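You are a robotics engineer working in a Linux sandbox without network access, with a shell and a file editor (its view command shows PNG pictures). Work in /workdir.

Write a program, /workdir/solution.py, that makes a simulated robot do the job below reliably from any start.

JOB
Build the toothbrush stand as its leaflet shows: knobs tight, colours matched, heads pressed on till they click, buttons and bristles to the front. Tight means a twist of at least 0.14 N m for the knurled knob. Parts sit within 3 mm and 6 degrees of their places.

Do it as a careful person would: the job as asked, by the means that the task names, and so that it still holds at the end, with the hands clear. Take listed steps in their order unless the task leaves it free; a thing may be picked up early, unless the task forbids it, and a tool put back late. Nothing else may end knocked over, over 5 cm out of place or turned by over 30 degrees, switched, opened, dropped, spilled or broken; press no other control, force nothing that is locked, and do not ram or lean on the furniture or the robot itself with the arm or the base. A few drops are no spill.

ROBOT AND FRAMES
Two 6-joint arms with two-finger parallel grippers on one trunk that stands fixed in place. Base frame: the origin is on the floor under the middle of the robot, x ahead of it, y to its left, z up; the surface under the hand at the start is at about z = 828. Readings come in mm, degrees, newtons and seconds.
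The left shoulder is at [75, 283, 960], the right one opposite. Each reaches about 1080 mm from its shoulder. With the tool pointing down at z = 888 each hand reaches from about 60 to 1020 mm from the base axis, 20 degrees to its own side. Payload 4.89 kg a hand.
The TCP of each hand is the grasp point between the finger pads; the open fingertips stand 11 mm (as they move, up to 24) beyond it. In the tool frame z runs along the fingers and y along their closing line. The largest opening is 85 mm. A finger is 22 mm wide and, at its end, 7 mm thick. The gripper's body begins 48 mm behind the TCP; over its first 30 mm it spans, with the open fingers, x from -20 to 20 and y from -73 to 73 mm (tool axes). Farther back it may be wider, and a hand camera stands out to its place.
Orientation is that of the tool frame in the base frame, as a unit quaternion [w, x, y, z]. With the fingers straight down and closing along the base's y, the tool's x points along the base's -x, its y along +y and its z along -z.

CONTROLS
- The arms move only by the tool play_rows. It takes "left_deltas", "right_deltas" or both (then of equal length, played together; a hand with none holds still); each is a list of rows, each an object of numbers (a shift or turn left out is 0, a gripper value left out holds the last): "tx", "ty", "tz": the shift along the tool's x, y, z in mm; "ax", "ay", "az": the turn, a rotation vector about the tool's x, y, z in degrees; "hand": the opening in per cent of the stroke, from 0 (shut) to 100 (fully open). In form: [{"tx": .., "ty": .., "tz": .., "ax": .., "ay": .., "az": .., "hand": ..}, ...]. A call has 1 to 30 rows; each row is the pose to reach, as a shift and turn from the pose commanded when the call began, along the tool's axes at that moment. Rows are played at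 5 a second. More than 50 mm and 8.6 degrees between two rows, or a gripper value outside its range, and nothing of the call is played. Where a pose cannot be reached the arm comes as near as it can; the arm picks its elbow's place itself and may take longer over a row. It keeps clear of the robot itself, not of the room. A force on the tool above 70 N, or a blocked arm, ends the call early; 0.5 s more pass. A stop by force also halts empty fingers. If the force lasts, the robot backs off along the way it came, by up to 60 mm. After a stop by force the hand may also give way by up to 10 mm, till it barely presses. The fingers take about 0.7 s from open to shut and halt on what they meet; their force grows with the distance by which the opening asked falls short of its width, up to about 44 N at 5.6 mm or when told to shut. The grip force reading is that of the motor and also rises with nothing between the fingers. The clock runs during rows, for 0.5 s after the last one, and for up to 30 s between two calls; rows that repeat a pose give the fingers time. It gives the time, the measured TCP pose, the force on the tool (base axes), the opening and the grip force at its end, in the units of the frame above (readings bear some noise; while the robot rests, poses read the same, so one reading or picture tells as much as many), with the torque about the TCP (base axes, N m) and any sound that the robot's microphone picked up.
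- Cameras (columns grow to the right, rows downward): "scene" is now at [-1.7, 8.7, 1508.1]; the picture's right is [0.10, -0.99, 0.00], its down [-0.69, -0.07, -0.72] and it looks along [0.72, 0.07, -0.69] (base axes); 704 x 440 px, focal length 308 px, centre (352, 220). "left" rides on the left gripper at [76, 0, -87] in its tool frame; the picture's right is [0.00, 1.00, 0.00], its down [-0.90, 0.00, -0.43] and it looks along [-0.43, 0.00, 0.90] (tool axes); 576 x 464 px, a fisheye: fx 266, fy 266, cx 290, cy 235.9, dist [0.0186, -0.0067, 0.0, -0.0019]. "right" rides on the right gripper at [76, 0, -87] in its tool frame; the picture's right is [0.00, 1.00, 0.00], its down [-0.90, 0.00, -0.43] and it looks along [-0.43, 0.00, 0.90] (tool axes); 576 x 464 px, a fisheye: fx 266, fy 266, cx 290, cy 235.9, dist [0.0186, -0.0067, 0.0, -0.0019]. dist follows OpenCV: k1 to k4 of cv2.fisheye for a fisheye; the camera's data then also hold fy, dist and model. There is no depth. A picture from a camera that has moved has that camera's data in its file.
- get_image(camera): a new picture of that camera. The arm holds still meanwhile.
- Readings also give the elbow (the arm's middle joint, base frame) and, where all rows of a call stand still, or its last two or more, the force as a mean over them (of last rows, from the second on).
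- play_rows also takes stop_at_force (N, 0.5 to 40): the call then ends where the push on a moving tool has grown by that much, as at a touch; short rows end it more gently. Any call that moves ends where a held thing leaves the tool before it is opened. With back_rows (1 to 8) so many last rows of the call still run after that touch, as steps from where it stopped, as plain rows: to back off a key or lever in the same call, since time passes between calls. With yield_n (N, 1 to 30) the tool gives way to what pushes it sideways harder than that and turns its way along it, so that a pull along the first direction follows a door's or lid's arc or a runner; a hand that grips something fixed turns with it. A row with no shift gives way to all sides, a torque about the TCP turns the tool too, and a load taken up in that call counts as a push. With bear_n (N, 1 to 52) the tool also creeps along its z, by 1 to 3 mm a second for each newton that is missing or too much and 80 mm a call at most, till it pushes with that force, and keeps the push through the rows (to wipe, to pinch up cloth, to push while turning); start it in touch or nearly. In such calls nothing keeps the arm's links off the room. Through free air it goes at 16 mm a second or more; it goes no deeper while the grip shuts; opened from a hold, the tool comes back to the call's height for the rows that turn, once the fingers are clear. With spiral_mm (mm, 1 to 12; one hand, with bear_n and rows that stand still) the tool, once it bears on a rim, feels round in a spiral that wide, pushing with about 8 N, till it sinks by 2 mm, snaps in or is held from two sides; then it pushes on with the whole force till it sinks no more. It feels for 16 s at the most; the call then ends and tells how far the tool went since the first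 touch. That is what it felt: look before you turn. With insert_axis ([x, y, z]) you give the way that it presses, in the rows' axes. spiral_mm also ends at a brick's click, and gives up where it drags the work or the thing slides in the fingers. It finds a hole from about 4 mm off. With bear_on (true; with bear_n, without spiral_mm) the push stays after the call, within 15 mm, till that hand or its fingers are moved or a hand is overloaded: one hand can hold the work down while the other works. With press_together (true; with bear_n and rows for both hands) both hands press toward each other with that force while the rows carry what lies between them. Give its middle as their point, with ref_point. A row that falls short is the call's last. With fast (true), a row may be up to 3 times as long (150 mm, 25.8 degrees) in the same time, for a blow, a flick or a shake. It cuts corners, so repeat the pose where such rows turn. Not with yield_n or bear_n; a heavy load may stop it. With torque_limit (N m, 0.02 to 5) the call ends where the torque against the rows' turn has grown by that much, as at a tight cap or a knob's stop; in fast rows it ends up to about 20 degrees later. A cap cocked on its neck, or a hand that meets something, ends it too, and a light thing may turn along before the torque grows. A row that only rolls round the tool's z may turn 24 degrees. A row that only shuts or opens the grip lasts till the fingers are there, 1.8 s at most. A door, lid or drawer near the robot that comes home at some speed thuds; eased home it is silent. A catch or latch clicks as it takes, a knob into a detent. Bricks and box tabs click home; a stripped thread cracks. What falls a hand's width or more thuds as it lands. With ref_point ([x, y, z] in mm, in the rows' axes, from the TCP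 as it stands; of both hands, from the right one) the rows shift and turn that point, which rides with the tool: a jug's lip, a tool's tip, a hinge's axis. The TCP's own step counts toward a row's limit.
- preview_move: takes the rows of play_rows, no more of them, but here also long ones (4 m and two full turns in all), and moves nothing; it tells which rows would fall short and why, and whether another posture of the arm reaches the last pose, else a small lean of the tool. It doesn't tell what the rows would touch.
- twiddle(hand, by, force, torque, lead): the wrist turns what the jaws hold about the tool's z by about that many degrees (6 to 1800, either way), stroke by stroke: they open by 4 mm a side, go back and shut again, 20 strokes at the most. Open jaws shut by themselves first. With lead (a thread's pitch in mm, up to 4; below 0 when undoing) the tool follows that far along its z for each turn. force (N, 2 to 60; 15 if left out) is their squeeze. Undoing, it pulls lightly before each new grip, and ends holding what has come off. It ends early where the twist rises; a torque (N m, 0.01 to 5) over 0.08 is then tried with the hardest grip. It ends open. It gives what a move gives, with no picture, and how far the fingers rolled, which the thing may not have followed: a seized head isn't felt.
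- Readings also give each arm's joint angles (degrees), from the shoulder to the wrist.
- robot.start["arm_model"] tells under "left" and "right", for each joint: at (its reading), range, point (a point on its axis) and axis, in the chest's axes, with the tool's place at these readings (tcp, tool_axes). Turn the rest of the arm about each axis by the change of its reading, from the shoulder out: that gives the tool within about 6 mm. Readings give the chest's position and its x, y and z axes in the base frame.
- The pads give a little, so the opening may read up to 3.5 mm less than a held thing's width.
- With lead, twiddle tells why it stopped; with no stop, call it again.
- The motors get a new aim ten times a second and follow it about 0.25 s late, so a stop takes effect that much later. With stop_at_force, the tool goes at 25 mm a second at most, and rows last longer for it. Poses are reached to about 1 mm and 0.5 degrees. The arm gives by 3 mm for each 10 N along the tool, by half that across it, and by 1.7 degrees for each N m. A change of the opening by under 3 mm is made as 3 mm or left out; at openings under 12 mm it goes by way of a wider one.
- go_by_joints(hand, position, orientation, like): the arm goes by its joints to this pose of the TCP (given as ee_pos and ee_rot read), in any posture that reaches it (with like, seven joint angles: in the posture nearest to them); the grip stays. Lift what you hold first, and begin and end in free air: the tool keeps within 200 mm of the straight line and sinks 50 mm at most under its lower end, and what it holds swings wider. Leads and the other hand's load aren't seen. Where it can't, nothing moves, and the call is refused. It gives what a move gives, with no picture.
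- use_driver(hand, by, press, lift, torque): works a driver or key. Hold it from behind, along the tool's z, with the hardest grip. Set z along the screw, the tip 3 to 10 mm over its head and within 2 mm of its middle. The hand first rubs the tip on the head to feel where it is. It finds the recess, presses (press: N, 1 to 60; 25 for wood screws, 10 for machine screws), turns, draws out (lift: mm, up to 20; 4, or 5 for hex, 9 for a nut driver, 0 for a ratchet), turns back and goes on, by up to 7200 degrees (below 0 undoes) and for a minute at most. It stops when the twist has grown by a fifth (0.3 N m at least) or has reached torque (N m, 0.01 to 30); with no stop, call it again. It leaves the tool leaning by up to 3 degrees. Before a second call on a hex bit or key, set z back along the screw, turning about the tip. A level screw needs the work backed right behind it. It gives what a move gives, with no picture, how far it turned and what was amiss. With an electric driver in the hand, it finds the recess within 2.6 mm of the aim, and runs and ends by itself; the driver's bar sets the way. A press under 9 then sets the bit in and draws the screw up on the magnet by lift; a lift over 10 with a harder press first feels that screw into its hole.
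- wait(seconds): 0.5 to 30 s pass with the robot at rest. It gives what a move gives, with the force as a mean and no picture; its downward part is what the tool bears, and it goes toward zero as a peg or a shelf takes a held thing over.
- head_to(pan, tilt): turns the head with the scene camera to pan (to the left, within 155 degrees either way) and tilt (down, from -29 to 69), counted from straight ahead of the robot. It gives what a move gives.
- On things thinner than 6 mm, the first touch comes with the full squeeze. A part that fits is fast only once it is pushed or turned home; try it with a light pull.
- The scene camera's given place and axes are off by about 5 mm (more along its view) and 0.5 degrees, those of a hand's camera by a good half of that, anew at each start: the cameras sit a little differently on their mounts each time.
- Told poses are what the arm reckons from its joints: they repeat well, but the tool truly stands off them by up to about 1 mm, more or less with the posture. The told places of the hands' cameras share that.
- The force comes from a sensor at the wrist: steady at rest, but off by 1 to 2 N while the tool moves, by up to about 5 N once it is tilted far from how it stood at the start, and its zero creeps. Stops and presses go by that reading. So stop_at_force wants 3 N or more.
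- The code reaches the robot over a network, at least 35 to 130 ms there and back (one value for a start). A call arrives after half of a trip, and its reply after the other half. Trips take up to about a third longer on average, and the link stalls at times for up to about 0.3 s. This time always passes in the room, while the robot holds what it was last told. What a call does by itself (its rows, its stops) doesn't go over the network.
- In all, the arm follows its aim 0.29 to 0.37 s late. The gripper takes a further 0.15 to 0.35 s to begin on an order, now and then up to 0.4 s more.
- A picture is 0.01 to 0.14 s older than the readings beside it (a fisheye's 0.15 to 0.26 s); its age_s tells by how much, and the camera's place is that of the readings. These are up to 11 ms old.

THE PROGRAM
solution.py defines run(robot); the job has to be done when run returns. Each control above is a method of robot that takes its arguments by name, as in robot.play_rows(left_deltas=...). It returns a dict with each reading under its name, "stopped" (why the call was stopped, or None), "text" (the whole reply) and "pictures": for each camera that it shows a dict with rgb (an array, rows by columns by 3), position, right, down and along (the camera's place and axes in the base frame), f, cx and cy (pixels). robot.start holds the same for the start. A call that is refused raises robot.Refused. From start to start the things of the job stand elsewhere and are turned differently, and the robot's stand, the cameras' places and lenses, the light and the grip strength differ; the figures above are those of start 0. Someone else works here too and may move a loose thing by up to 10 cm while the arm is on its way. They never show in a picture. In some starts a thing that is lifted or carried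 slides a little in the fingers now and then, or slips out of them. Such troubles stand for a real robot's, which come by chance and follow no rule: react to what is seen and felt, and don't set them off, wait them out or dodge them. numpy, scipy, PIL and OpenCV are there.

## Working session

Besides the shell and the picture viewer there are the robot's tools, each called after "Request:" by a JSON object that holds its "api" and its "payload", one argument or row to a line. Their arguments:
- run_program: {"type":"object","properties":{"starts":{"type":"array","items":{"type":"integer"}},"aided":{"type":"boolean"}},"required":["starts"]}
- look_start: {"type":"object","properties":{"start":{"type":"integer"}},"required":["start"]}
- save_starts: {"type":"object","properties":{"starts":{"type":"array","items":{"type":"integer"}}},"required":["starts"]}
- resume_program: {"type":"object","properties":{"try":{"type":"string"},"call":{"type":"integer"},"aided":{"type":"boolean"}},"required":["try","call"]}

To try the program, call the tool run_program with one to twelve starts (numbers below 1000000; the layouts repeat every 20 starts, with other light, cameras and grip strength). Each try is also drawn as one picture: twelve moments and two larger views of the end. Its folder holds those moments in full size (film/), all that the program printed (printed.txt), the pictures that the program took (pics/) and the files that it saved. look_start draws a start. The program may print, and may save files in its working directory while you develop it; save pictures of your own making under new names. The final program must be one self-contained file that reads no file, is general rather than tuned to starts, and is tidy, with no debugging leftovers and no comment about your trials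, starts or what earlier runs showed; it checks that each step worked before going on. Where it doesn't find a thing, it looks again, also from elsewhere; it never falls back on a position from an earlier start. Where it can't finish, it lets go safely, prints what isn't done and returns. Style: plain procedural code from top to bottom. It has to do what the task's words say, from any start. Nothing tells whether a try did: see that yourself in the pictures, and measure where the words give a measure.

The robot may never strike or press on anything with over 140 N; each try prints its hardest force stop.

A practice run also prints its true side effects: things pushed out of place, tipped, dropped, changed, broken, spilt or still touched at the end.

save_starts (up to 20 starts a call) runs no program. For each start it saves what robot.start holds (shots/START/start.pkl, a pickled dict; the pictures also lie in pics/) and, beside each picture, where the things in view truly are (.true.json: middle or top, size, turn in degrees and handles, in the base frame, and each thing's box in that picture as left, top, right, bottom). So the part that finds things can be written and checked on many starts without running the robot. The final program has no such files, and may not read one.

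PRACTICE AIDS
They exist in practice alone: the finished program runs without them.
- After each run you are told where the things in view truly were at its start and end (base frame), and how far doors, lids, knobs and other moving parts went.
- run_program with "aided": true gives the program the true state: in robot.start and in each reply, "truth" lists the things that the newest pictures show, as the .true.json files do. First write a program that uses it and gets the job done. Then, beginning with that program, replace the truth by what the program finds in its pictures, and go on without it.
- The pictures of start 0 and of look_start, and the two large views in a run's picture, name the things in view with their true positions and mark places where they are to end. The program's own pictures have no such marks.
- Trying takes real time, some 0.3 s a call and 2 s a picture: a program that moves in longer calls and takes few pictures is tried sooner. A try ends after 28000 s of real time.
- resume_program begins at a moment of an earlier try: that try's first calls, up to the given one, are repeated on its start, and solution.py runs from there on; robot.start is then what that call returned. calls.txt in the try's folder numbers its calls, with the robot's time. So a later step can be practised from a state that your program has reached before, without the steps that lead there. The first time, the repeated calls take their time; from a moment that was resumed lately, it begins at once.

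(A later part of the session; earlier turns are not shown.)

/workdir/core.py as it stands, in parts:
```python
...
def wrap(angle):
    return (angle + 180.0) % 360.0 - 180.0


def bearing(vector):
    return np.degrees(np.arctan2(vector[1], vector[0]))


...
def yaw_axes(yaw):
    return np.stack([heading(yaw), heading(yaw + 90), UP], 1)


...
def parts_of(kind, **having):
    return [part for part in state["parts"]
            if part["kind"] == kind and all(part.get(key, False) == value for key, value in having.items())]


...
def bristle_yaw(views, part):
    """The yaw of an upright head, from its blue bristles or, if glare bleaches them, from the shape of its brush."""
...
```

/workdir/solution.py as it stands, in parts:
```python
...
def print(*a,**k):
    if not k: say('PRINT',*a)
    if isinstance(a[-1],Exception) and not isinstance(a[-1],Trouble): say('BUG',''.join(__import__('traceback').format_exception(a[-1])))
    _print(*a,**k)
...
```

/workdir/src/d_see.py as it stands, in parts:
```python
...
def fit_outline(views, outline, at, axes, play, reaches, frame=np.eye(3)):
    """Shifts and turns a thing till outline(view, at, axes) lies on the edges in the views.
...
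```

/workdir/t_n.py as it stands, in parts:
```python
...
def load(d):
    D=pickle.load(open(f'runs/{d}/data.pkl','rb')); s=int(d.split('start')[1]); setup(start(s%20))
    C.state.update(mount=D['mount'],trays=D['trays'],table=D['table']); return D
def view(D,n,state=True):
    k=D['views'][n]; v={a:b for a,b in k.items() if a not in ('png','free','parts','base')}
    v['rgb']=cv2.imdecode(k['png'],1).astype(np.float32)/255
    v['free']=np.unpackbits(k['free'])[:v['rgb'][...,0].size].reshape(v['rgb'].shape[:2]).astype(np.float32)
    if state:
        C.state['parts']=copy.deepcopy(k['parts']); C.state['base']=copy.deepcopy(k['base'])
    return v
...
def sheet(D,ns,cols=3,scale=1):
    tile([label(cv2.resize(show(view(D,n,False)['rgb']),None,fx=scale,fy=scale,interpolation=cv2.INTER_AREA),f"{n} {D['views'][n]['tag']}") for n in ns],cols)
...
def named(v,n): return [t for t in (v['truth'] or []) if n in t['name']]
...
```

```bash
cd /workdir; cat runs/042_start230/out.txt | cut -c1-520; cat src/g_survey.py
```

```text
 814.6  label 9.6 err [-1.3, -0.8, 0.3] yaw -0.3 lean 0.0/0 v0
 814.6 INSTALL blue handle -67.5 cpu 1
 817.0  inspect blue handle True False [0.0, 0.2, 0.0] err [-1.0, -0.2, 0.3] yaw -9.8 lean 0.4/0 z 0.1 0.86(57) v1
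 817.0  label 9.5 err [-1.3, -0.6, 0.3] yaw -0.3 lean 0.0/0 v1
 817.0  plan ('left', [699.0, 190.0, 1036.0, 9.0, 0.0], -1, [699.0, 190.0, 980.0], 0)
 825.0  took True [698.9, 189.1, 1036.7, 8.5, 0.0] F=[0.2, 0.3, 0.0] op=12.9
 827.5  poise miss [-0.1, -0.1, 0.2] [698.9, 189.9, 1036.5, -0.9, -0.0] F=[0.8, 0.8, -0.4] op=12.9
 828.7  down 4 N left 2.8 [698.9, 189.9, 1036.5, -0.8, 0.0] F=[0.5, 0.9, 0.0] op=12.9
 834.9  inspect blue handle True False [0.0, 0.1, 0.0] err [-1.0, -0.2, 0.3] yaw -0.8 lean 0.4/0 z 0.4 0.81(57) v2
 834.9  label 0.6 err [-1.3, -0.7, 0.3] yaw -0.2 lean 0.0/0 v2
 834.9  label 7.4 err [0.1, -1.0, 0.3] yaw 0.6 lean 0.0/0 v2
 834.9 INSTALL pink handle -22.5 cpu 2
 838.0  inspect pink handle True False [0.0, 0.2, 0.0] err [0.2, -0.3, 0.3] yaw -6.8 lean 0.2/0 z -0.4 0.86(60) v3
 838.0  label 7.7 err [0.1, -0.6, 0.3] yaw 0.9 lean 0.0/0 v3
 838.0  plan ('left', [698.0, 145.0, 1036.0, 7.0, 0.0], -1, [698.0, 145.0, 980.0], 0)
 846.2  took True [698.4, 145.1, 1035.9, 7.1, 0.0] F=[0.8, 0.5, 1.2] op=12.9
 849.6  poise miss [-0.1, -0.2, 0.2] [698.5, 145.1, 1035.7, -0.8, -0.0] F=[0.2, 1.5, 0.7] op=12.9
 850.8  down 4 N left 2.8 [698.4, 145.0, 1035.7, -0.8, 0.0] F=[0.4, 1.2, 0.8] op=12.9
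 857.2  inspect pink handle True False [0.0, 0.1, 0.0] err [-0.7, -0.6, 0.3] yaw 0.2 lean 0.2/0 z -0.1 0.79(60) v4
 857.2  label -0.0 err [-0.9, -0.7, 0.3] yaw 0.2 lean 0.0/0 v4
 857.2  label -2.2 err [-1.6, -1.9, 0.3] yaw -0.0 lean 0.0/0 v4
 857.2  label 11.2 err [-0.2, -0.8, 0.3] yaw 1.3 lean 0.0/0 v4
 857.2 INSTALL orange handle 67.5 cpu 3
 860.4  inspect orange handle True False [0.0, 0.1, 0.0] err [-0.1, -0.3, 0.3] yaw -9.8 lean 0.3/0 z 0.1 0.79(52) v5
 860.4  label 10.0 err [-0.2, -0.6, 0.3] yaw 0.2 lean 0.0/0 v5
 860.4  plan ('left', [697.0, 55.0, 1036.0, 9.0, 0.0], -1, [697.0, 55.0, 980.0], 0)
 868.5  took True [697.4, 55.2, 1036.6, 9.5, 0.1] F=[0.0, 1.4, 0.7] op=13.1
 871.0  poise miss [-0.2, -0.1, 0.0] [697.5, 55.2, 1036.6, -0.5, -0.0] F=[0.0, 1.5, 0.9] op=13.1
 872.1  down 4 N left 3.0 [697.5, 55.2, 1036.6, -0.5, -0.0] F=[0.0, 1.5, 1.1] op=13.1
 878.4  inspect orange handle True False [0.0, -0.0, 0.0] err [-0.0, -0.9, 0.3] yaw -6.8 lean 0.2/0 z -0.0 0.71(52) v6
 878.4  label 7.4 err [-0.2, -0.8, 0.3] yaw 0.6 lean 0.0/0 v6
 878.4  plan ('left', [697.0, 55.0, 1036.0, 7.0, 0.0], -1, [697.0, 55.0, 980.0], 0)
 886.3  took True [697.7, 55.3, 1036.3, 6.4, 0.1] F=[0.8, 0.3, 0.9] op=13.1
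 889.8  poise miss [-0.4, -0.3, -0.1] [698.0, 55.4, 1036.4, -0.7, -0.0] F=[0.4, 0.7, 2.0] op=13.1
 890.9  down 4 N left 3.1 [698.0, 55.4, 1036.4, -0.7, -0.0] F=[0.7, 0.9, 0.4] op=13.1
 897.2  inspect orange handle True False [0.0, 0.1, 0.0] err [-1.0, -0.6, 0.3] yaw -5.8 lean 0.2/0 z 0.1 0.76(51) v7
 897.2  label 6.4 err [-1.2, -0.7, 0.3] yaw 0.5 lean 0.0/0 v7
 897.2  plan ('left', [697.0, 55.0, 1036.0, 6.0, 0.0], -1, [697.0, 55.0, 980.0], 0)
 905.3  took True [697.7, 55.1, 1036.3, 5.5, 0.1] F=[0.2, 1.3, 0.1] op=13.1
 907.6  poise miss [-0.2, -0.2, -0.1] [697.8, 55.1, 1036.4, -1.3, 0.0] F=[0.1, 1.6, -0.3] op=13.1
 908.8  down 4 N left 3.1 [697.8, 55.1, 1036.4, -1.1, 0.0] F=[0.3, 1.6, 0.1] op=13.1
 915.2  inspect orange handle True False [0.0, 0.1, 0.0] err [-1.0, -0.2, 0.3] yaw -5.8 lean 0.3/0 z 0.3 0.77(49) v8
 915.2  label 6.4 err [-1.2, -0.6, 0.3] yaw 0.5 lean 0.0/0 v8
 915.2  plan ('left', [697.0, 55.0, 1036.0, 6.0, 0.0], -1, [697.0, 55.0, 980.0], 0)
 923.1  took True [697.5, 55.1, 1036.1, 5.0, -0.0] F=[0.7, 1.4, 0.2] op=13.1
 925.4  poise miss [0.2, 0.0, -0.0] [697.4, 55.3, 1036.1, -1.1, 0.1] F=[1.1, 1.5, 0.1] op=13.1
 926.5  down 4 N left 3.0 [697.3, 55.3, 1036.1, -1.0, -0.0] F=[1.0, 1.6, 0.4] op=13.1
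 930.2 PRINT Mishap: the orange handle is not seen to be home
 930.2 RECOVER [697.5, 55.5, 1090.3, -1.0, 0.0] F=[0.9, 1.7, -0.5] op=27.1
 937.1  stand True [698.8, 123.4, 850.3] -90.57 0.48(90) 0.48(90)
 944.4  inspect orange handle True False [0.1, -0.1, 0.0] err [-0.4, -0.7, 0.3] yaw -5.6 lean 0.5/0 z -0.7 0.58(133) v11
 947.9  inspect orange handle True False [0.0, -0.1, 0.0] err [-0.7, -0.5, 0.3] yaw -5.6 lean 0.3/0 z 0.1 0.71(51) v12
 947.9  label 6.3 err [-0.9, -0.2, 0.3] yaw 0.7 lean 0.0/0 v12
 947.9  plan ('left', [698.0, 56.0, 1036.0, 6.0, 0.0], -1, [698.0, 56.0, 980.0], 0)
 956.0  took True [697.5, 56.1, 1036.1, 6.0, 0.3] F=[0.6, 0.7, 0.2] op=13.1
 958.3  poise miss [0.2, -0.4, 0.0] [697.3, 56.2, 1036.1, -0.6, 0.3] F=[0.1, 0.9, -0.1] op=13.1
 959.5  down 4 N left 3.0 [697.4, 56.1, 1036.1, -0.6, 0.2] F=[0.5, 0.6, -0.1] op=13.1
 965.9  inspect orange handle True False [0.0, -0.1, 0.0] err [-0.7, -0.5, 0.3] yaw -6.6 lean 0.3/0 z 0.2 0.75(50) v13
 965.9  label 7.5 err [-0.9, -0.2, 0.3] yaw 1.0 lean 0.0/0 v13
 965.9  plan ('left', [698.0, 56.0, 1036.0, 7.0, 0.0], -1, [698.0, 56.0, 980.0], 0)
 974.0  took True [697.1, 55.3, 1036.5, 7.0, 0.2] F=[0.3, 1.1, -0.1] op=13.1
 976.3  poise miss [-0.0, 0.5, 0.0] [697.1, 55.4, 1036.5, -0.6, 0.2] F=[0.8, 1.1, 0.0] op=13.1
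 977.4  down 4 N left 3.0 [697.0, 55.5, 1036.5, -0.6, 0.2] F=[1.3, 1.0, 0.3] op=13.1
 983.7  inspect orange handle True False [0.0, -0.1, 0.0] err [-0.7, -0.8, 0.3] yaw -5.6 lean 0.4/0 z -0.3 0.67(51) v14
 983.7  label 6.7 err [-0.9, -0.2, 0.3] yaw 1.1 lean 0.0/0 v14
 983.7  plan ('left', [698.0, 56.0, 1036.0, 6.0, 0.0], -1, [698.0, 56.0, 980.0], 0)
 991.7  took True [698.1, 55.9, 1036.8, 6.0, -0.1] F=[0.4, 1.7, 0.2] op=13.1
 995.2  poise miss [-0.5, 0.1, -0.0] [698.8, 55.7, 1036.8, -0.3, -0.0] F=[-0.1, 1.5, 0.5] op=13.1
 996.3  down 4 N left 3.0 [698.7, 55.8, 1036.8, -0.3, -0.1] F=[-0.1, 1.3, 0.7] op=13.1
1002.6  inspect orange handle True False [0.0, -0.1, 0.0] err [-0.8, -0.6, 0.3] yaw -6.6 lean 0.4/0 z 0.0 0.60(44) v15
1002.6  label 7.0 err [-0.9, -0.2, 0.3] yaw 0.4 lean 0.0/0 v15
1002.6  plan ('left', [698.0, 56.0, 1036.0, 6.0, 0.0], -1, [698.0, 56.0, 980.0], 0)
1010.4  took True [697.1, 55.3, 1036.6, 6.4, 0.1] F=[-0.9, 0.5, 0.3] op=13.1
1012.7  poise miss [-0.0, 0.4, -0.1] [697.1, 55.4, 1036.7, -0.5, 0.1] F=[-0.1, 1.4, -0.1] op=13.1
1013.8  down 4 N left 3.0 [697.1, 55.6, 1036.6, -0.5, -0.0] F=[-0.2, 1.1, 0.0] op=13.1
1017.4 PRINT Mishap: the orange handle is not seen to be home
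1017.4 RECOVER [697.3, 55.4, 1090.4, -0.5, -0.0] F=[0.2, 0.8, -0.3] op=27.1
1024.5  stand True [698.6, 123.2, 850.3] -90.58 0.49(92) 0.49(92)
1031.5  inspect orange handle True False [0.1, -0.1, 0.0] err [-0.5, -0.9, 0.3] yaw -6.6 lean 0.5/0 z -0.6 0.54(123) v18
1035.0  inspect orange handle True False [0.0, -0.1, 0.0] err [-1.0, -0.8, 0.3] yaw -6.6 lean 0.3/0 z 0.0 0.68(49) v19
1035.0  label 6.7 err [-1.1, -0.4, 0.3] yaw 0.1 lean 0.0/0 v19
1035.0  plan ('left', [697.0, 55.0, 1036.0, 6.0, 0.0], -1, [697.0, 55.0, 980.0], 0)
1042.9  took True [696.9, 55.7, 1036.6, 6.2, -0.1] F=[0.5, 1.1, 0.7] op=13.1
1045.2  poise miss [0.3, 0.0, -0.0] [696.8, 55.2, 1036.6, -0.3, 0.0] F=[-0.8, 0.6, -0.1] op=13.1
1046.4  down 4 N left 3.0 [696.8, 55.6, 1036.6, -0.5, -0.1] F=[-0.5, 0.7, -0.2] op=13.1
1052.7  inspect orange handle True False [0.0, -0.1, 0.0] err [-0.9, -0.8, 0.3] yaw -6.6 lean 0.3/0 z -0.0 0.68(49) v20
1052.7  label 6.5 err [-1.1, -0.4, 0.3] yaw -0.1 lean 0.0/0 v20
1052.7  plan ('left', [697.0, 55.0, 1036.0, 6.0, 0.0], -1, [697.0, 55.0, 980.0], 0)
1060.8  took True [697.3, 56.0, 1035.7, 5.8, -0.1] F=[0.2, 1.5, 0.8] op=13.1
1063.2  poise miss [0.2, 0.2, -0.0] [697.2, 55.1, 1035.7, -0.5, -0.1] F=[0.2, 2.0, 0.1] op=13.1
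1064.4  down 4 N left 3.0 [697.1, 55.1, 1035.7, -0.5, -0.2] F=[-0.2, 1.4, 0.1] op=13.1
1070.6  inspect orange handle True False [0.0, -0.1, 0.0] err [0.0, -0.8, 0.3] yaw -5.6 lean 0.3/0 z -0.2 0.67(51) v21
1070.6  label 6.7 err [-0.1, -0.4, 0.3] yaw 1.1 lean 0.0/0 v21
1070.6  plan ('left', [697.0, 55.0, 1036.0, 6.0, 0.0], -1, [697.0, 55.0, 980.0], 0)
1078.7  took True [697.9, 55.1, 1036.4, 6.3, 0.1] F=[-0.4, 1.4, 0.6] op=13.1
1080.9  poise miss [-0.0, 0.3, 0.0] [697.9, 55.3, 1036.4, -0.6, 0.1] F=[0.2, 1.0, -0.5] op=13.1
1082.1  down 4 N left 3.0 [697.9, 55.4, 1036.4, -0.6, 0.1] F=[0.3, 1.1, -0.3] op=13.1
1088.3  inspect orange handle True False [0.0, -0.0, 0.0] err [0.1, -0.6, 0.3] yaw -5.6 lean 0.2/0 z -0.1 0.62(45) v22
1088.3  label 6.6 err [-0.1, -0.3, 0.3] yaw 1.1 lean 0.0/0 v22
1088.3  plan ('left', [697.0, 55.0, 1036.0, 6.0, 0.0], -1, [697.0, 55.0, 980.0], 0)
1096.2  took True [697.7, 55.7, 1036.8, 6.4, -0.0] F=[0.5, 1.1, 0.6] op=13.1
1098.5  poise miss [0.0, 0.4, -0.1] [697.4, 55.3, 1036.9, -0.3, -0.3] F=[0.4, 1.8, 3.4] op=13.1
1099.7  down 4 N left 3.0 [697.5, 55.4, 1036.8, -0.3, -0.5] F=[0.6, 1.4, 1.1] op=13.1
1103.3 PRINT Mishap: the orange handle is not seen to be home
1103.3 RECOVER [697.1, 55.5, 1089.9, -0.3, -0.3] F=[0.6, 1.4, -0.5] op=27.1
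1110.4  stand True [698.9, 123.3, 850.3] -90.62 0.50(94) 0.52(97)
1117.5  inspect orange handle True False [0.1, -0.2, 0.0] err [-0.3, -0.9, 0.3] yaw -6.6 lean 0.5/0 z -0.7 0.57(131) v25
1120.9  inspect orange handle True False [0.0, -0.1, 0.0] err [-0.8, -0.6, 0.3] yaw -6.6 lean 0.2/0 z -0.0 0.67(51) v26
1120.9  label 7.7 err [-0.9, -0.4, 0.3] yaw 1.1 lean 0.0/0 v26
1120.9  plan ('left', [698.0, 55.0, 1036.0, 7.0, 0.0], -1, [698.0, 55.0, 980.0], 0)
1129.0  took True [697.9, 55.6, 1036.7, 7.1, 0.3] F=[0.1, 1.9, 0.3] op=13.1
1131.3  poise miss [0.1, -0.2, -0.0] [697.8, 55.9, 1036.7, -0.3, 0.3] F=[0.2, 1.4, -0.2] op=13.1
1132.4  down 4 N left 3.0 [697.7, 55.5, 1036.7, -0.3, 0.3] F=[-0.1, 1.4, 0.8] op=13.1
1138.7  inspect orange handle True False [0.0, -0.1, 0.0] err [-0.8, -0.6, 0.3] yaw -6.6 lean 0.2/0 z -0.0 0.64(47) v27
1138.7  label 7.8 err [-0.9, -0.4, 0.3] yaw 1.2 lean 0.0/0 v27
1138.7  plan ('left', [698.0, 55.0, 1036.0, 7.0, 0.0], -1, [698.0, 55.0, 980.0], 0)
1146.8  took True [697.4, 55.5, 1036.0, 7.3, -0.0] F=[0.0, 1.2, 1.0] op=13.1
1149.1  poise miss [-0.1, 0.0, -0.0] [697.5, 55.7, 1036.0, -0.6, -0.0] F=[0.1, 0.7, -0.3] op=13.1
1150.3  down 4 N left 3.0 [697.4, 55.9, 1036.0, -0.6, -0.0] F=[0.5, 0.6, -0.4] op=13.1
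1156.6  inspect orange handle True False [0.0, -0.1, 0.0] err [0.2, -0.8, 0.3] yaw -6.6 lean 0.3/0 z -0.4 0.71(49) v28
1156.6  label 7.3 err [0.1, -0.4, 0.3] yaw 0.7 lean 0.0/0 v28
1156.6  plan ('left', [698.0, 55.0, 1036.0, 7.0, 0.0], -1, [698.0, 55.0, 980.0], 0)
1164.6  took True [697.5, 55.5, 1036.6, 6.9, -0.2] F=[-0.4, 1.7, 0.5] op=13.1
1166.9  poise miss [-0.1, -0.5, -0.0] [697.6, 55.5, 1036.6, -0.5, -0.2] F=[0.6, 0.1, -0.2] op=13.1
1168.0  down 4 N left 3.0 [697.5, 55.5, 1036.6, -0.5, -0.2] F=[0.6, 0.2, 0.0] op=13.1
1174.7  inspect orange handle True False [0.0, 0.2, 0.0] err [-0.7, -0.7, 0.3] yaw -7.6 lean 0.3/0 z -0.2 0.71(51) v29
1174.7  label 8.0 err [-0.9, -1.1, 0.3] yaw 0.4 lean 0.0/0 v29
1174.7  plan ('left', [698.0, 55.0, 1036.0, 7.0, 0.0], -1, [698.0, 55.0, 980.0], 0)
1182.9  took True [697.4, 55.6, 1036.2, 7.3, -0.0] F=[0.5, 1.3, 1.2] op=13.1
1185.4  poise miss [-0.1, 0.6, -0.2] [697.4, 55.0, 1036.4, -0.7, -0.1] F=[-0.4, 1.5, 0.1] op=13.1
1186.5  down 4 N left 3.2 [697.3, 55.3, 1036.4, -0.7, -0.1] F=[-0.2, 1.0, 0.0] op=13.1
1190.0 PRINT Mishap: the orange handle is not seen to be home
1190.0 RECOVER [697.4, 55.2, 1090.4, -0.7, -0.1] F=[0.0, 0.5, -0.6] op=27.1
1197.3  stand True [699.1, 123.5, 850.3] -90.58 0.51(96) 0.51(96)
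1204.8  inspect orange handle True False [-0.0, -0.2, 0.0] err [-0.4, -0.7, 0.3] yaw -6.6 lean 0.4/0 z -0.8 0.57(129) v32
1208.2  inspect orange handle True False [0.0, -0.1, 0.0] err [-0.5, -0.7, 0.3] yaw -6.6 lean 0.5/0 z -0.5 0.61(45) v33
1208.2  label 7.2 err [-0.6, -0.1, 0.3] yaw 0.7 lean 0.0/0 v33
1208.2  plan ('left', [698.0, 56.0, 1036.0, 7.0, 0.0], -1, [698.0, 56.0, 980.0], 0)
1216.4  took True [697.5, 55.6, 1036.6, 6.9, -0.1] F=[0.9, 1.6, -0.1] op=13.1
1218.7  poise miss [-0.0, -0.4, -0.2] [697.5, 56.3, 1036.8, -0.6, -0.1] F=[0.1, 0.4, 0.6] op=13.1
1219.8  down 4 N left 3.2 [697.5, 56.3, 1036.8, -0.6, -0.2] F=[0.2, 0.5, 0.8] op=13.1
1226.0  inspect orange handle True False [0.0, -0.2, 0.0] err [0.5, -0.7, 0.3] yaw -6.6 lean 0.4/0 z -0.5 0.62(46) v34
1226.0  label 7.6 err [0.4, -0.1, 0.3] yaw 1.0 lean 0.0/0 v34
1226.0  plan ('left', [698.0, 56.0, 1036.0, 7.0, 0.0], -1, [698.0, 56.0, 980.0], 0)
1234.1  took True [697.7, 56.1, 1036.1, 7.3, -0.3] F=[-0.7, 0.9, 1.3] op=13.1
1236.4  poise miss [0.1, -0.3, -0.0] [697.7, 56.2, 1036.1, -0.2, -0.2] F=[0.7, 0.9, 0.6] op=13.1
1237.7  down 4 N left 3.0 [697.8, 56.2, 1036.1, -0.2, -0.3] F=[0.8, 1.0, 0.8] op=13.1
1243.8  inspect orange handle True False [0.0, -0.2, 0.0] err [0.5, -0.6, 0.3] yaw -6.6 lean 0.3/0 z -0.5 0.64(47) v35
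1243.8  label 7.7 err [0.4, -0.1, 0.3] yaw 1.1 lean 0.0/0 v35
1243.8  plan ('left', [698.0, 56.0, 1036.0, 7.0, 0.0], -1, [698.0, 56.0, 980.0], 0)
1252.2  took True [698.5, 56.0, 1036.8, 7.1, 0.2] F=[0.5, 1.6, 0.8] op=13.1
1254.5  poise miss [0.0, -0.3, -0.0] [698.5, 56.0, 1036.8, -0.5, 0.2] F=[-0.1, 0.2, 0.6] op=13.1
1255.7  down 4 N left 3.0 [698.5, 56.0, 1036.8, -0.5, 0.1] F=[0.0, 0.2, 0.6] op=13.1
1261.9  inspect orange handle True False [0.0, -0.1, 0.0] err [0.5, -0.5, 0.3] yaw -6.6 lean 0.4/0 z -0.5 0.68(49) v36
1261.9  label 7.5 err [0.4, -0.1, 0.3] yaw 0.9 lean 0.0/0 v36
1261.9  plan ('left', [698.0, 56.0, 1036.0, 7.0, 0.0], -1, [698.0, 56.0, 980.0], 0)
1270.0  took True [697.7, 55.7, 1035.9, 7.1, -0.1] F=[0.3, 1.4, 0.2] op=13.1
1272.3  poise miss [0.0, -0.1, -0.0] [697.7, 55.9, 1035.9, -0.3, -0.1] F=[0.2, 1.2, 0.1] op=13.1
1273.4  down 4 N left 3.0 [697.7, 56.0, 1035.9, -0.3, -0.1] F=[-0.1, 0.9, 0.1] op=13.1
1276.9 PRINT Mishap: the orange handle is not seen to be home
1276.9 RECOVER [698.2, 55.9, 1090.8, -0.3, -0.1] F=[0.3, 0.9, -0.4] op=27.1
1284.2  stand True [698.7, 123.1, 850.3] -90.66 0.51(95) 0.51(95)
1291.0  inspect orange handle True False [0.0, -0.2, 0.0] err [0.3, -0.9, 0.3] yaw -6.7 lean 0.4/0 z -0.8 0.57(131) v39
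1294.5  inspect orange handle True False [0.0, -0.1, 0.0] err [0.1, -0.8, 0.3] yaw -6.7 lean 0.3/0 z -0.5 0.67(51) v40
1294.5  label 6.9 err [-0.1, -0.5, 0.3] yaw 0.3 lean 0.0/0 v40
1294.5  plan ('left', [697.0, 55.0, 1036.0, 6.0, 0.0], -1, [697.0, 55.0, 980.0], 0)
1302.6  took True [697.0, 55.7, 1036.2, 6.7, -0.1] F=[0.3, 0.7, 0.5] op=13.1
1304.9  poise miss [-0.4, 0.3, -0.1] [697.3, 54.6, 1036.3, -0.3, -0.2] F=[0.2, 1.3, 0.4] op=13.1
1306.1  down 4 N left 3.1 [697.2, 54.8, 1036.3, -0.3, -0.2] F=[0.5, 1.1, 0.7] op=13.1
1312.3  inspect orange handle True False [0.0, -0.0, 0.0] err [0.1, -0.5, 0.3] yaw -6.7 lean 0.1/0 z -0.2 0.70(50) v41
1312.3  label 7.3 err [-0.1, -0.4, 0.3] yaw 0.6 lean 0.0/0 v41
1312.3  plan ('left', [697.0, 55.0, 1036.0, 7.0, 0.0], -1, [697.0, 55.0, 980.0], 0)
1320.3  took True [697.1, 55.7, 1036.7, 6.7, 0.3] F=[0.2, 1.3, 1.1] op=13.1
1322.7  poise miss [-0.3, 0.0, -0.1] [697.3, 55.2, 1036.8, -0.6, 0.2] F=[0.0, 1.1, -0.1] op=13.1
1323.9  down 4 N left 3.1 [697.3, 55.3, 1036.8, -0.5, 0.2] F=[0.4, 0.8, -0.2] op=13.1
1330.1  inspect orange handle True False [0.0, -0.0, 0.0] err [0.0, -0.6, 0.3] yaw -5.7 lean 0.2/0 z -0.3 0.66(50) v42
< truncated lines 177-194 >
..., 55.0, 980.0], 0)
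1388.3  took True [697.1, 55.1, 1035.5, 6.2, 0.1] F=[0.1, 1.1, 0.8] op=13.1
1390.6  poise miss [-0.2, -0.1, -0.1] [697.2, 55.1, 1035.6, -0.8, 0.0] F=[0.1, 1.4, 0.6] op=13.1
1391.8  down 4 N left 3.1 [697.1, 55.2, 1035.6, -0.8, 0.0] F=[0.3, 1.2, 0.7] op=13.1
1398.1  inspect orange handle True False [0.0, 0.1, 0.0] err [-0.8, -0.9, 0.3] yaw -5.6 lean 0.3/0 z 0.2 0.77(51) v48
1398.1  label 6.9 err [-1.1, -1.2, 0.3] yaw 1.3 lean 0.0/0 v48
1398.1  plan ('left', [697.0, 55.0, 1036.0, 6.0, 0.0], -1, [697.0, 55.0, 980.0], 0)
1405.9  took True [697.7, 55.6, 1036.5, 6.1, -0.1] F=[-0.4, 0.7, 1.4] op=13.1
1408.3  poise miss [-0.1, -0.5, -0.0] [697.8, 55.5, 1036.5, -0.6, -0.1] F=[0.5, 1.4, 0.4] op=13.1
1409.4  down 4 N left 3.0 [697.7, 55.6, 1036.5, -0.6, -0.2] F=[0.5, 1.4, 0.9] op=13.1
1415.6  inspect orange handle True False [0.0, 0.3, 0.0] err [-0.8, -0.5, 0.3] yaw -5.6 lean 0.5/0 z -0.3 0.74(53) v49
1415.6  label 6.4 err [-1.1, -1.1, 0.3] yaw 0.8 lean 0.0/0 v49
1415.6  plan ('left', [697.0, 55.0, 1036.0, 6.0, 0.0], -1, [697.0, 55.0, 980.0], 0)
1423.4  took True [697.0, 55.6, 1036.4, 5.6, 0.3] F=[0.2, 1.6, 1.0] op=13.1
1425.8  poise miss [-0.2, -0.2, -0.0] [697.1, 55.6, 1036.4, -0.6, 0.2] F=[-0.2, 1.4, 0.6] op=13.1
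1426.9  down 4 N left 3.0 [697.1, 55.7, 1036.4, -0.6, 0.2] F=[0.0, 1.3, 1.5] op=13.1
1433.1  inspect orange handle True False [0.0, 0.1, 0.0] err [-1.0, -1.1, 0.3] yaw -6.6 lean 0.2/0 z -0.0 0.66(50) v50
1433.1  label 6.0 err [-1.1, -1.3, 0.3] yaw -0.6 lean 0.0/0 v50
1433.1  plan ('left', [697.0, 55.0, 1036.0, 5.0, 0.0], -1, [697.0, 55.0, 980.0], 0)
1441.2  took True [696.8, 54.9, 1036.9, 5.3, 0.1] F=[-0.1, 1.5, 0.6] op=13.1
1443.5  poise miss [-0.0, 0.5, 0.0] [696.8, 55.1, 1036.9, -0.6, 0.1] F=[0.5, 1.3, 0.2] op=13.1
1444.7  down 4 N left 2.9 [696.8, 55.2, 1036.8, -0.5, 0.1] F=[0.6, 1.4, 0.6] op=13.1
1448.2 PRINT Mishap: the orange handle is not seen to be home
1448.2 RECOVER [696.8, 55.3, 1089.8, -0.5, 0.1] F=[-0.3, 0.8, 0.2] op=27.1
1455.4  stand True [698.8, 123.5, 850.3] -90.57 0.51(96) 0.51(95)
1462.5  inspect orange handle True False [0.0, -0.1, 0.0] err [0.3, -0.3, 0.3] yaw -5.6 lean 0.2/0 z -0.5 0.56(128) v53
1466.0  inspect orange handle True False [0.0, -0.1, 0.0] err [0.3, -0.3, 0.3] yaw -5.6 lean 0.2/0 z -0.2 0.58(43) v54
1466.0  label 6.4 err [0.1, -0.1, 0.3] yaw 0.9 lean 0.0/0 v54
1466.0  plan ('left', [698.0, 56.0, 1036.0, 6.0, 0.0], -1, [698.0, 56.0, 980.0], 0)
1473.8  took True [697.3, 55.4, 1036.8, 5.8, 0.0] F=[0.1, 1.9, 1.0] op=13.1
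1476.2  poise miss [-0.3, -0.0, -0.1] [697.4, 55.4, 1036.9, -0.8, -0.1] F=[-0.8, 0.9, 0.9] op=13.1
1477.3  down 4 N left 3.1 [697.4, 55.5, 1036.9, -0.8, -0.1] F=[-0.6, 0.9, 1.2] op=13.1
1483.6  inspect orange handle True False [0.0, 0.1, 0.0] err [-0.7, -0.6, 0.3] yaw -6.6 lean 0.2/0 z -0.2 0.70(49) v55
1483.6  label 6.5 err [-0.9, -0.9, 0.3] yaw -0.1 lean 0.0/0 v55
1483.6  plan ('left', [698.0, 56.0, 1036.0, 6.0, 0.0], -1, [698.0, 56.0, 980.0], 0)
1491.8  took True [696.7, 55.9, 1036.9, 6.0, -0.1] F=[-0.1, 0.7, 0.3] op=13.1
1494.2  poise miss [0.0, 0.0, -0.0] [696.7, 55.9, 1036.9, -0.5, -0.1] F=[0.8, 1.1, 0.3] op=13.1
1495.3  down 4 N left 3.0 [696.7, 56.0, 1036.9, -0.5, -0.1] F=[0.9, 1.4, 0.7] op=13.1
1501.5  inspect orange handle True False [0.0, -0.1, 0.0] err [0.2, -0.5, 0.3] yaw -6.6 lean 0.3/0 z -0.5 0.62(47) v56
1501.5  label 6.6 err [0.1, -0.1, 0.3] yaw 0.1 lean 0.0/0 v56
1501.5  plan ('left', [698.0, 56.0, 1036.0, 6.0, 0.0], -1, [698.0, 56.0, 980.0], 0)
1509.4  took True [697.3, 55.8, 1036.4, 5.8, -0.1] F=[0.5, 1.4, 0.8] op=13.1
1511.8  poise miss [0.0, -0.2, 0.0] [697.3, 55.9, 1036.4, -0.5, -0.1] F=[-0.4, 1.5, 1.4] op=13.1
1512.9  down 4 N left 3.0 [697.4, 55.4, 1036.4, -0.5, -0.2] F=[-0.1, 1.8, 1.5] op=13.1
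1519.7  inspect orange handle True False [-0.0, -0.1, 0.0] err [0.1, -0.6, 0.3] yaw -5.6 lean 0.4/0 z -0.5 0.67(50) v57
1519.7  label 6.5 err [0.1, -0.2, 0.3] yaw 0.9 lean 0.0/0 v57
1519.7  plan ('left', [698.0, 56.0, 1036.0, 6.0, 0.0], -1, [698.0, 56.0, 980.0], 0)
1528.0  took True [697.4, 56.3, 1036.4, 5.7, -0.2] F=[-0.2, 1.2, 1.1] op=13.1
1531.5  poise miss [-0.2, -0.3, -0.1] [697.5, 56.1, 1036.5, -0.6, -0.3] F=[0.0, 0.7, 3.0] op=13.1
1532.8  down 4 N left 3.1 [697.6, 56.1, 1036.5, -0.6, -0.3] F=[-0.2, 1.0, 1.2] op=13.1
1536.2 PRINT Mishap: the orange handle is not seen to be home
1536.2 RECOVER [697.6, 56.1, 1090.0, -0.5, -0.3] F=[0.6, 0.9, 0.9] op=27.1
1543.5  stand True [699.0, 122.9, 850.3] -90.67 0.48(91) 0.48(91)
1551.0  inspect orange handle True False [-0.0, -0.1, 0.0] err [0.2, -0.9, 0.3] yaw -5.7 lean 0.2/0 z -0.5 0.54(123) v60
1554.4  inspect orange handle True False [0.0, -0.1, 0.0] err [0.3, -1.0, 0.3] yaw -5.7 lean 0.3/0 z -0.4 0.70(53) v61
1554.4  label 6.8 err [0.2, -0.6, 0.3] yaw 1.1 lean 0.0/0 v61
1554.4  plan ('left', [698.0, 55.0, 1036.0, 6.0, 0.0], -1, [698.0, 55.0, 980.0], 0)
1562.4  took True [697.7, 55.5, 1036.1, 6.4, -0.0] F=[-0.2, 0.8, 1.2] op=13.1
1565.8  poise miss [0.0, -0.1, -0.2] [697.7, 55.7, 1036.3, -0.3, -0.0] F=[0.5, 1.9, 3.3] op=13.1
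1567.0  down 4 N left 3.2 [697.7, 55.7, 1036.3, -0.3, -0.0] F=[-0.2, 1.6, 1.9] op=13.1
1573.3  inspect orange handle True False [0.0, -0.0, 0.0] err [-0.7, -0.8, 0.3] yaw -6.7 lean 0.2/0 z -0.2 0.61(45) v62
1573.3  label 6.5 err [-0.8, -0.6, 0.3] yaw -0.2 lean 0.0/0 v62
1573.3  plan ('left', [698.0, 55.0, 1036.0, 6.0, 0.0], -1, [698.0, 55.0, 980.0], 0)
1581.4  took True [698.4, 55.1, 1036.6, 5.7, -0.1] F=[0.1, 1.0, 1.1] op=13.1
1583.7  poise miss [0.1, -0.1, -0.0] [698.4, 55.3, 1036.6, -0.7, 0.0] F=[0.3, 0.5, 0.6] op=13.1
1584.8  down 4 N left 3.0 [698.4, 55.4, 1036.6, -0.7, -0.1] F=[0.4, 0.6, 1.0] op=13.1
1591.1  inspect orange handle True False [0.0, -0.0, 0.0] err [0.3, -0.8, 0.3] yaw -5.7 lean 0.2/0 z -0.2 0.70(46) v63
1591.1  label 6.2 err [0.2, -0.6, 0.3] yaw 0.6 lean 0.0/0 v63
1591.1  plan ('left', [698.0, 55.0, 1036.0, 6.0, 0.0], -1, [698.0, 55.0, 980.0], 0)
1599.1  took True [697.3, 55.5, 1036.5, 5.8, -0.2] F=[0.1, 1.6, 0.3] op=13.1
1601.5  poise miss [0.2, -0.3, 0.1] [697.3, 55.7, 1036.4, -0.3, -0.1] F=[0.2, 0.7, 0.7] op=13.1
1602.6  down 4 N left 2.9 [697.3, 55.8, 1036.4, -0.2, -0.2] F=[0.3, 0.7, 0.8] op=13.1
1608.9  inspect orange handle True False [-0.0, -0.0, 0.0] err [0.2, -0.7, 0.3] yaw -6.7 lean 0.1/0 z -0.2 0.72(53) v64
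1608.9  label 6.7 err [0.2, -0.6, 0.3] yaw 0.0 lean 0.0/0 v64
1608.9  plan ('left', [698.0, 55.0, 1036.0, 6.0, 0.0], -1, [698.0, 55.0, 980.0], 0)
1616.9  took True [697.6, 55.4, 1036.1, 6.1, 0.1] F=[-0.6, 0.9, 0.9] op=13.1
1619.2  poise miss [0.0, -0.3, -0.0] [697.6, 55.5, 1036.1, -0.8, 0.1] F=[0.0, 1.4, 0.6] op=13.1
1620.4  down 4 N left 2.9 [697.6, 55.6, 1036.0, -0.8, 0.0] F=[0.1, 1.2, 1.1] op=13.1
1624.0 PRINT Mishap: the orange handle is not seen to be home
1624.0 RECOVER [697.9, 55.6, 1090.3, -0.8, 0.0] F=[-0.4, 0.3, -0.2] op=27.1
1630.9  stand True [698.7, 123.2, 850.3] -90.53 0.50(94) 0.50(94)
1638.4  inspect orange handle True False [-0.0, -0.2, 0.0] err [0.2, -0.8, 0.3] yaw -5.5 lean 0.3/0 z -0.4 0.57(131) v67
1638.4 toobase:[699.0, 88.0, 876.0],-91.0/0 blundle:[701.0, 191.0, 925.0],-90.0/0 pinndle:[700.0, 146.0, 925.0],-91.0/0 grendle:[700.0, 102.0, 925.0],-93.0/0 orandle:[698.0, 56.0, 925.0],-85.0/0 bluhead:[699.0, 191.0, 1014.0],-90.0/0 pinhead:[698.0, 146.0, 1014.0],-92.0/0 grehead:[698.0, 102.0, 1014.0],-95.0/0 orahead:[696.0, 56.0, 1015.0],-95.0/1
1642.2 PRINT Not done: orange handle
1642.2 END


# ---------------------------------------------------------------- surveying

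CALIBRATION_LOOKS = ((0, 0, 170), (0, -28, 140), (70, 0, 115), (100, 22, 120),
                     (0, 12, 115), (-70, 25, 120), (-120, 0, 115), (-40, -15, 125))
TRAY_LOOKS = {"left": ((0, 0, 150), (70, 0, 150), (-20, -20, 170)),
              "right": ((0, -20, 190), (40, -30, 170), (-40, -30, 170))}
SEARCH_LOOKS = ((0, -15, 200), (65, 0, 180), (-50, -20, 180))
SEAT_LOOKS = ((40, -20, 120), (-40, -20, 120))
CLOSE_LOOKS = ((135, -25, 120), (45, -25, 120), (0, 10, 110), (-45, -25, 120), (-135, -25, 120))


def find_base():
    """Finds the base roughly, with the head's camera or else with a hand's."""
    base = spot_base(make_view(state["robot"].start["pictures"]["scene"]))
    for hand, sideways in (("right", 0), ("left", 0), ("right", -200), ("left", 200)):
        if base is None:
            base = spot_base(look_around(hand, (720, sideways, state["table"]), ((0, 0, 330),))[0])
    if base is None:
        raise Trouble("the base was not found")
    state["base"] = base


def calibrate(hand):
    """Looks at the discs from many sides to find the camera's true place on the hand."""
    for _ in range(3):
        views = look_around(hand, on_base(0), CALIBRATION_LOOKS[:1])
        state["base"] = spot_base(views[0]) or state["base"]
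        if fit_mount(hand, views + look_around(hand, on_base(0), CALIBRATION_LOOKS[1:])):
            return
    raise Trouble("the base could not be measured")


def survey_tray(hand, colour, parts):
    """Finds the tray on the hand's side of the base, and the parts in it."""
    views, tray = [], None
    for aside, ahead in ((280, 0), (340, -90), (220, 90)):
        if tray is None:
            point = on_base(36) + (ahead, SIDE[hand] * aside, 0)
            views += look_around(hand, point, ((0, -10, 270),))
            tray = spot_tray(views, point, colour)
    if tray is None:
        raise Trouble("the %s tray was not found" % hand)
    state["trays"][hand] = tray
    if hand == "left":
        tray["room"] = bare_reach(views, tray["at"], tray["yaw"] + 180, TRAY_HALF[0] + 16)
        state["edge"] = tray["at"][0] - bare_reach(views, tray["at"], 180, TRAY_HALF[1] + 12)
    views = look_around(hand, tray["at"] + UP * (10 if hand == "left" else 60), TRAY_LOOKS[hand])
    for part in parts:
        near = tray["at"] + UP * (TRAY_RIM if part["kind"] == "plate" else 0)
        part["last seen"] = near
        part["lost"] = not find_upright(views, part, near, 140)
        if part["kind"] in HOLDERS and not part["lost"]:
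            state["holders"].append(post(part["at"], *HOLDERS[part["kind"]]))


def face_by_row(parts):
    """Handles and heads that stand in a row in their tray face across that row."""
    standing = [part for part in parts if "at" in part]
    tray = yaw_axes(state["trays"]["right"]["yaw"])
    slopes = []
    for first, second in itertools.combinations(standing, 2):
        along, across, _ = (first["at"] - second["at"]) @ tray
        if first["kind"] == second["kind"] and abs(across) < 0.1 * abs(along):
            slopes.append(np.degrees(np.arctan(across / along)))
    for part in standing:
        part["axes"] = tray @ yaw_axes(np.median(slopes) if slopes else 0.0)


def survey():
    """Calibrates both hands' cameras on the base and finds the trays and all the parts."""
    brushes = parts_of("handle") + parts_of("head")
    others = [part for kind in ("plate", "beaker", "spacer", "knob") for part in parts_of(kind)]
    find_base()
    calibrate("right")
    survey_tray("right", "grey", brushes)
    face_by_row(brushes)
    calibrate("left")
    survey_tray("left", "black", others)
    for part in state["parts"]:
        if part["lost"]:
            search(part)


def nearer_hand(point):
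    spare = {hand: arm_shape(hand, make_pose(np.r_[point[:2], state["table"] + 200], 0))[0] for hand in state["mount"]}
    return state["working"] if spare[state["working"]] > 60 else max(spare, key=spare.get)


def examine(part):
    """Looks at a roughly found part from all round: just where it is, which end is which, where it faces."""
    kind, middle = part["kind"], middle_of(part)
    views, blocks = look_around(nearer_hand(middle), middle, CLOSE_LOOKS), obstacles([part])
    views = [view for view in views if distances(np.linspace(view["place"], middle + 8 * UP, 60), blocks).min() > 0] or views
    if not (find_standing(views, part, middle, 25) or find_lying(views, part, middle, 25)):
        part.setdefault("missed", []).append(middle)
        return False
    if kind == "knob" or (kind == "beaker" and not upright(part)):
        foot, top = (end_darkness(views, part, height) for height in (0, SIZE[kind][1]))
        if (top > foot) == (kind == "knob"):
            turn_over(part)
    moved = part.get("fallen") or np.linalg.norm(part["at"] - part["last seen"]) > 4
    if kind in ("handle", "head") and upright(part) and moved:
        yaw = (label_yaw if kind == "handle" else bristle_yaw)(views, part)
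        part["axes"] = part["axes"] if yaw is None else yaw_axes(yaw)
    return True


def search(part):
    """Looks for a part where it was last seen, then all over the work area; returns whether it was found."""
    last = part["last seen"] = part.pop("at", part["last seen"])
    sweep = [on_base(36) + (ahead, aside, 0) for ahead in (-140, 90) for aside in (-460, -230, 0, 230, 420)]
    points = [last] + sorted(sweep, key=lambda point: np.linalg.norm(point - last))
    points.insert(3, last)
    for point in points:
        point = np.r_[point[:2], state["table"] + 40]
        try:
            views = look_around(nearer_hand(point), point, SEARCH_LOOKS)
            if any(find(views, part, point, 150) and examine(part) for find in (find_standing, find_lying)):
                part.update(lost=False, fallen=not upright(part))
                return True
        except Trouble as trouble:
            print("Looking elsewhere:", trouble)
        part.pop("at", None)
    return False


def follow_stand(views, guesses=()):
    """Measures the stand anew, from where it was and from any guesses; returns whether the views showed it."""
    base = state["base"]
    before = base["at"], yaw_axes(base["yaw"])
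    fits = [fit_outline(views, stand_outline, *guess, (8, 8, 0, 0, 0, 3), (6, 3, 1.5)) for guess in (before, *guesses)]
    at, axes, _, count = max(fits, key=lambda fit: fit[3])
    if count < 45:
        return False
    base["at"], base["yaw"] = at, bearing(axes[:, 0])
    for part in state["parts"]:
        if part.get("placed"):
            part["at"] = at + axes @ before[1].T @ (part["at"] - before[0])
            part["axes"] = axes @ before[1].T @ part["axes"]
    return True


def locate_stand(hand):
    """Looks for the stand from farther off, in case it has been moved; returns the views taken."""
    views, level = [], UP * SEAT["plate"][0]
    for yaw in (0, 50, -50):
        views += look_around(hand, on_base(36) + level + (30, 0, 0), ((yaw, -20, 170),))
        if parts_of("plate", placed=True):
            ends = heading(state["base"]["yaw"])
            guesses = [(at - level, yaw_axes(bearing(axes[:, 0] * (axes[:, 0] @ ends))))
                       for at, axes in spot_plate(views, on_base(0) + level, 110)]
        else:
            guesses = [(base["at"], yaw_axes(base["yaw"])) for base in [spot_base(views[-1])] if base]
        if follow_stand(views, guesses):
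            break
    return views
```

```bash
cd /workdir; cat > t_y.py <<'E'
import sys,numpy as np
from t_n import *
D=load('042_start230'); R={}
for n,k in enumerate(D['views']):
    if not k['tag'].startswith('side_view') or n>24: continue
    v=view(D,n); s=''
    for p in C.parts_of('head',placed=True):
        t=named(v,p['colour']+' brush head')
        if t:
            e=C.wrap(C.bristle_yaw([v],p)-t[0]['yaw'])
            f=C.fit_outline([v],C.brush_outline,p['at'],C.yaw_axes(-90),(1,1,1,0,0,12),(2,1.2))
            s+=f" {p['colour']} {t[0]['yaw']} e={e:.1f} f={C.wrap(C.bearing(f[1][:,0])-t[0]['yaw']):.1f}({f[3]})"
    print(n,s)
sheet(D,[0,1,5,6],2)
E
python3 t_y.py; grep -n "def brush_outline" -A22 src/d_see.py; grep -n "def label_outline" -A22 src/d_see.py
```

```text
0  blue -81.0 e=113.2 f=-9.0(0) pink -84.0 e=-7.0 f=0.4(46) green -95.0 e=-6.8 f=-2.7(28) orange -91.0 e=-116.1 f=1.0(0)
1  blue -81.0 e=81.0 f=-9.0(0) pink -84.0 e=84.0 f=-6.0(0) green -95.0 e=-14.2 f=0.8(42) orange -91.0 e=91.0 f=1.0(0)
2  blue -90.0 e=90.0 f=0.0(0) pink -84.0 e=84.0 f=-6.0(0) green -95.0 e=-16.5 f=1.7(46) orange -91.0 e=91.0 f=1.0(0)
3  blue -90.0 e=90.0 f=0.0(0) pink -84.0 e=84.0 f=-6.0(0) green -95.0 e=95.0 f=5.0(0) orange -91.0 e=-16.7 f=-2.8(11)
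4  blue -90.0 e=90.0 f=0.0(0) pink -92.0 e=92.0 f=2.0(0) green -95.0 e=95.0 f=5.0(0) orange -91.0 e=-17.5 f=7.5(24)
5  blue -90.0 e=90.0 f=0.0(0) pink -92.0 e=24.4 f=5.6(33) green -95.0 e=95.0 f=5.0(0) orange -91.0 e=91.0 f=1.0(0)
6  blue -90.0 e=90.0 f=0.0(0) pink -92.0 e=16.2 f=-2.2(30) green -95.0 e=95.0 f=5.0(0) orange -94.0 e=94.0 f=4.0(0)
7  blue -90.0 e=90.0 f=0.0(0) pink -92.0 e=19.8 f=3.4(36) green -95.0 e=95.0 f=5.0(0) orange -95.0 e=95.0 f=5.0(0)
8  blue -90.0 e=90.0 f=0.0(0) pink -92.0 e=25.6 f=0.7(30) green -95.0 e=95.0 f=5.0(0) orange -95.0 e=95.0 f=5.0(0)
12  blue -90.0 e=90.0 f=0.0(0) pink -92.0 e=-150.8 f=-4.9(36) green -95.0 e=95.0 f=5.0(0) orange -95.0 e=95.0 f=5.0(0)
13  blue -90.0 e=90.0 f=0.0(0) pink -92.0 e=24.8 f=3.2(30) green -95.0 e=95.0 f=5.0(0) orange -94.0 e=94.0 f=4.0(0)
14  blue -90.0 e=90.0 f=0.0(0) pink -92.0 e=-145.5 f=-2.7(36) green -95.0 e=95.0 f=5.0(0) orange -95.0 e=95.0 f=5.0(0)
15  blue -90.0 e=90.0 f=0.0(0) pink -92.0 e=30.3 f=-1.7(36) green -95.0 e=95.0 f=5.0(0) orange -94.0 e=94.0 f=4.0(0)
19  blue -90.0 e=90.0 f=0.0(0) pink -92.0 e=-158.8 f=5.9(11) green -95.0 e=95.0 f=5.0(0) orange -94.0 e=94.0 f=4.0(0)
20  blue -90.0 e=90.0 f=0.0(0) pink -92.0 e=-159.7 f=-2.3(36) green -95.0 e=95.0 f=5.0(0) orange -94.0 e=94.0 f=4.0(0)
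21  blue -90.0 e=90.0 f=0.0(0) pink -92.0 e=19.4 f=5.3(25) green -95.0 e=95.0 f=5.0(0) orange -94.0 e=94.0 f=4.0(0)
22  blue -90.0 e=90.0 f=0.0(0) pink -92.0 e=-156.6 f=-1.2(25) green -95.0 e=95.0 f=5.0(0) orange -94.0 e=94.0 f=4.0(0)
276:def brush_outline(view, at, axes):
277-    """The round brush at the top of a head, which points to the head's front."""
278-    seen = view, at + axes @ BRUSH_AT, axes[:, [0, 2, 1]] * (1, 1, -1)
279-    radius, length = BRUSH_SIZE
280-    return [limbs(*seen, ((0, radius), (length, radius)), 0) + (None, None),
281-            arc(*seen, length, radius, (view["place"] - at) @ axes[:, 1] > 0, 1) + (None, None)]
282-
283-
284-def label_outline(view, at, axes):
285-    """A handle's button, and the long edges of the light label round it."""
286-    strands = [circle(at + axes @ BUTTON_AT, BUTTON_RADIUS, 14, axes[:, [2, 0, 1]]) + ("dark", None)]
287-    heights = np.arange(72, 101, 2)
288-    for side in (-1, 1):
289-        way = axes @ heading(side * LABEL_HALF_ANGLE - 90)
290-        if unit((view["place"] - at) * (1, 1, 0)) @ way > 0.5:
291-            along, outward = (np.tile(row, (len(heights), 1)) for row in (axes[:, 2], side * np.cross(way, axes[:, 2])))
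292-            strands.append((at + 13.3 * way + heights[:, None] * along, along, outward, "dark", None))
293-    return strands
294-
295-
296-# ---------------------------------------------------------------- finding the base
297-
298-def spot_base(view):
284:def label_outline(view, at, axes):
285-    """A handle's button, and the long edges of the light label round it."""
286-    strands = [circle(at + axes @ BUTTON_AT, BUTTON_RADIUS, 14, axes[:, [2, 0, 1]]) + ("dark", None)]
287-    heights = np.arange(72, 101, 2)
288-    for side in (-1, 1):
289-        way = axes @ heading(side * LABEL_HALF_ANGLE - 90)
290-        if unit((view["place"] - at) * (1, 1, 0)) @ way > 0.5:
291-            along, outward = (np.tile(row, (len(heights), 1)) for row in (axes[:, 2], side * np.cross(way, axes[:, 2])))
292-            strands.append((at + 13.3 * way + heights[:, None] * along, along, outward, "dark", None))
293-    return strands
294-
295-
296-# ---------------------------------------------------------------- finding the base
297-
298-def spot_base(view):
299-    """Looks for four coloured discs in a row on grey; returns the base or None."""
300-    grid = level_grid((720, 20, state["table"] + BASE_THICK), 330, 480, 3.0)
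301-    rgb, free = sample(view, grid), sample(view, grid, "free")
302-    colours = {name: smooth(shade(rgb, name) * free, 2) for name in COLOURS}
303-    coloured, grey = np.max(list(colours.values()), 0), smooth(shade(rgb, "grey") * free, 1)
304-    known = state.get("base", {}).get("colours")
305-    probes = [(colours[known[number]] if known else coloured, along + dx, dy)
306-              for number, along in enumerate(DISCS) for dx, dy in ((-8, 0), (8, 0), (0, -8), (0, 8))]
```

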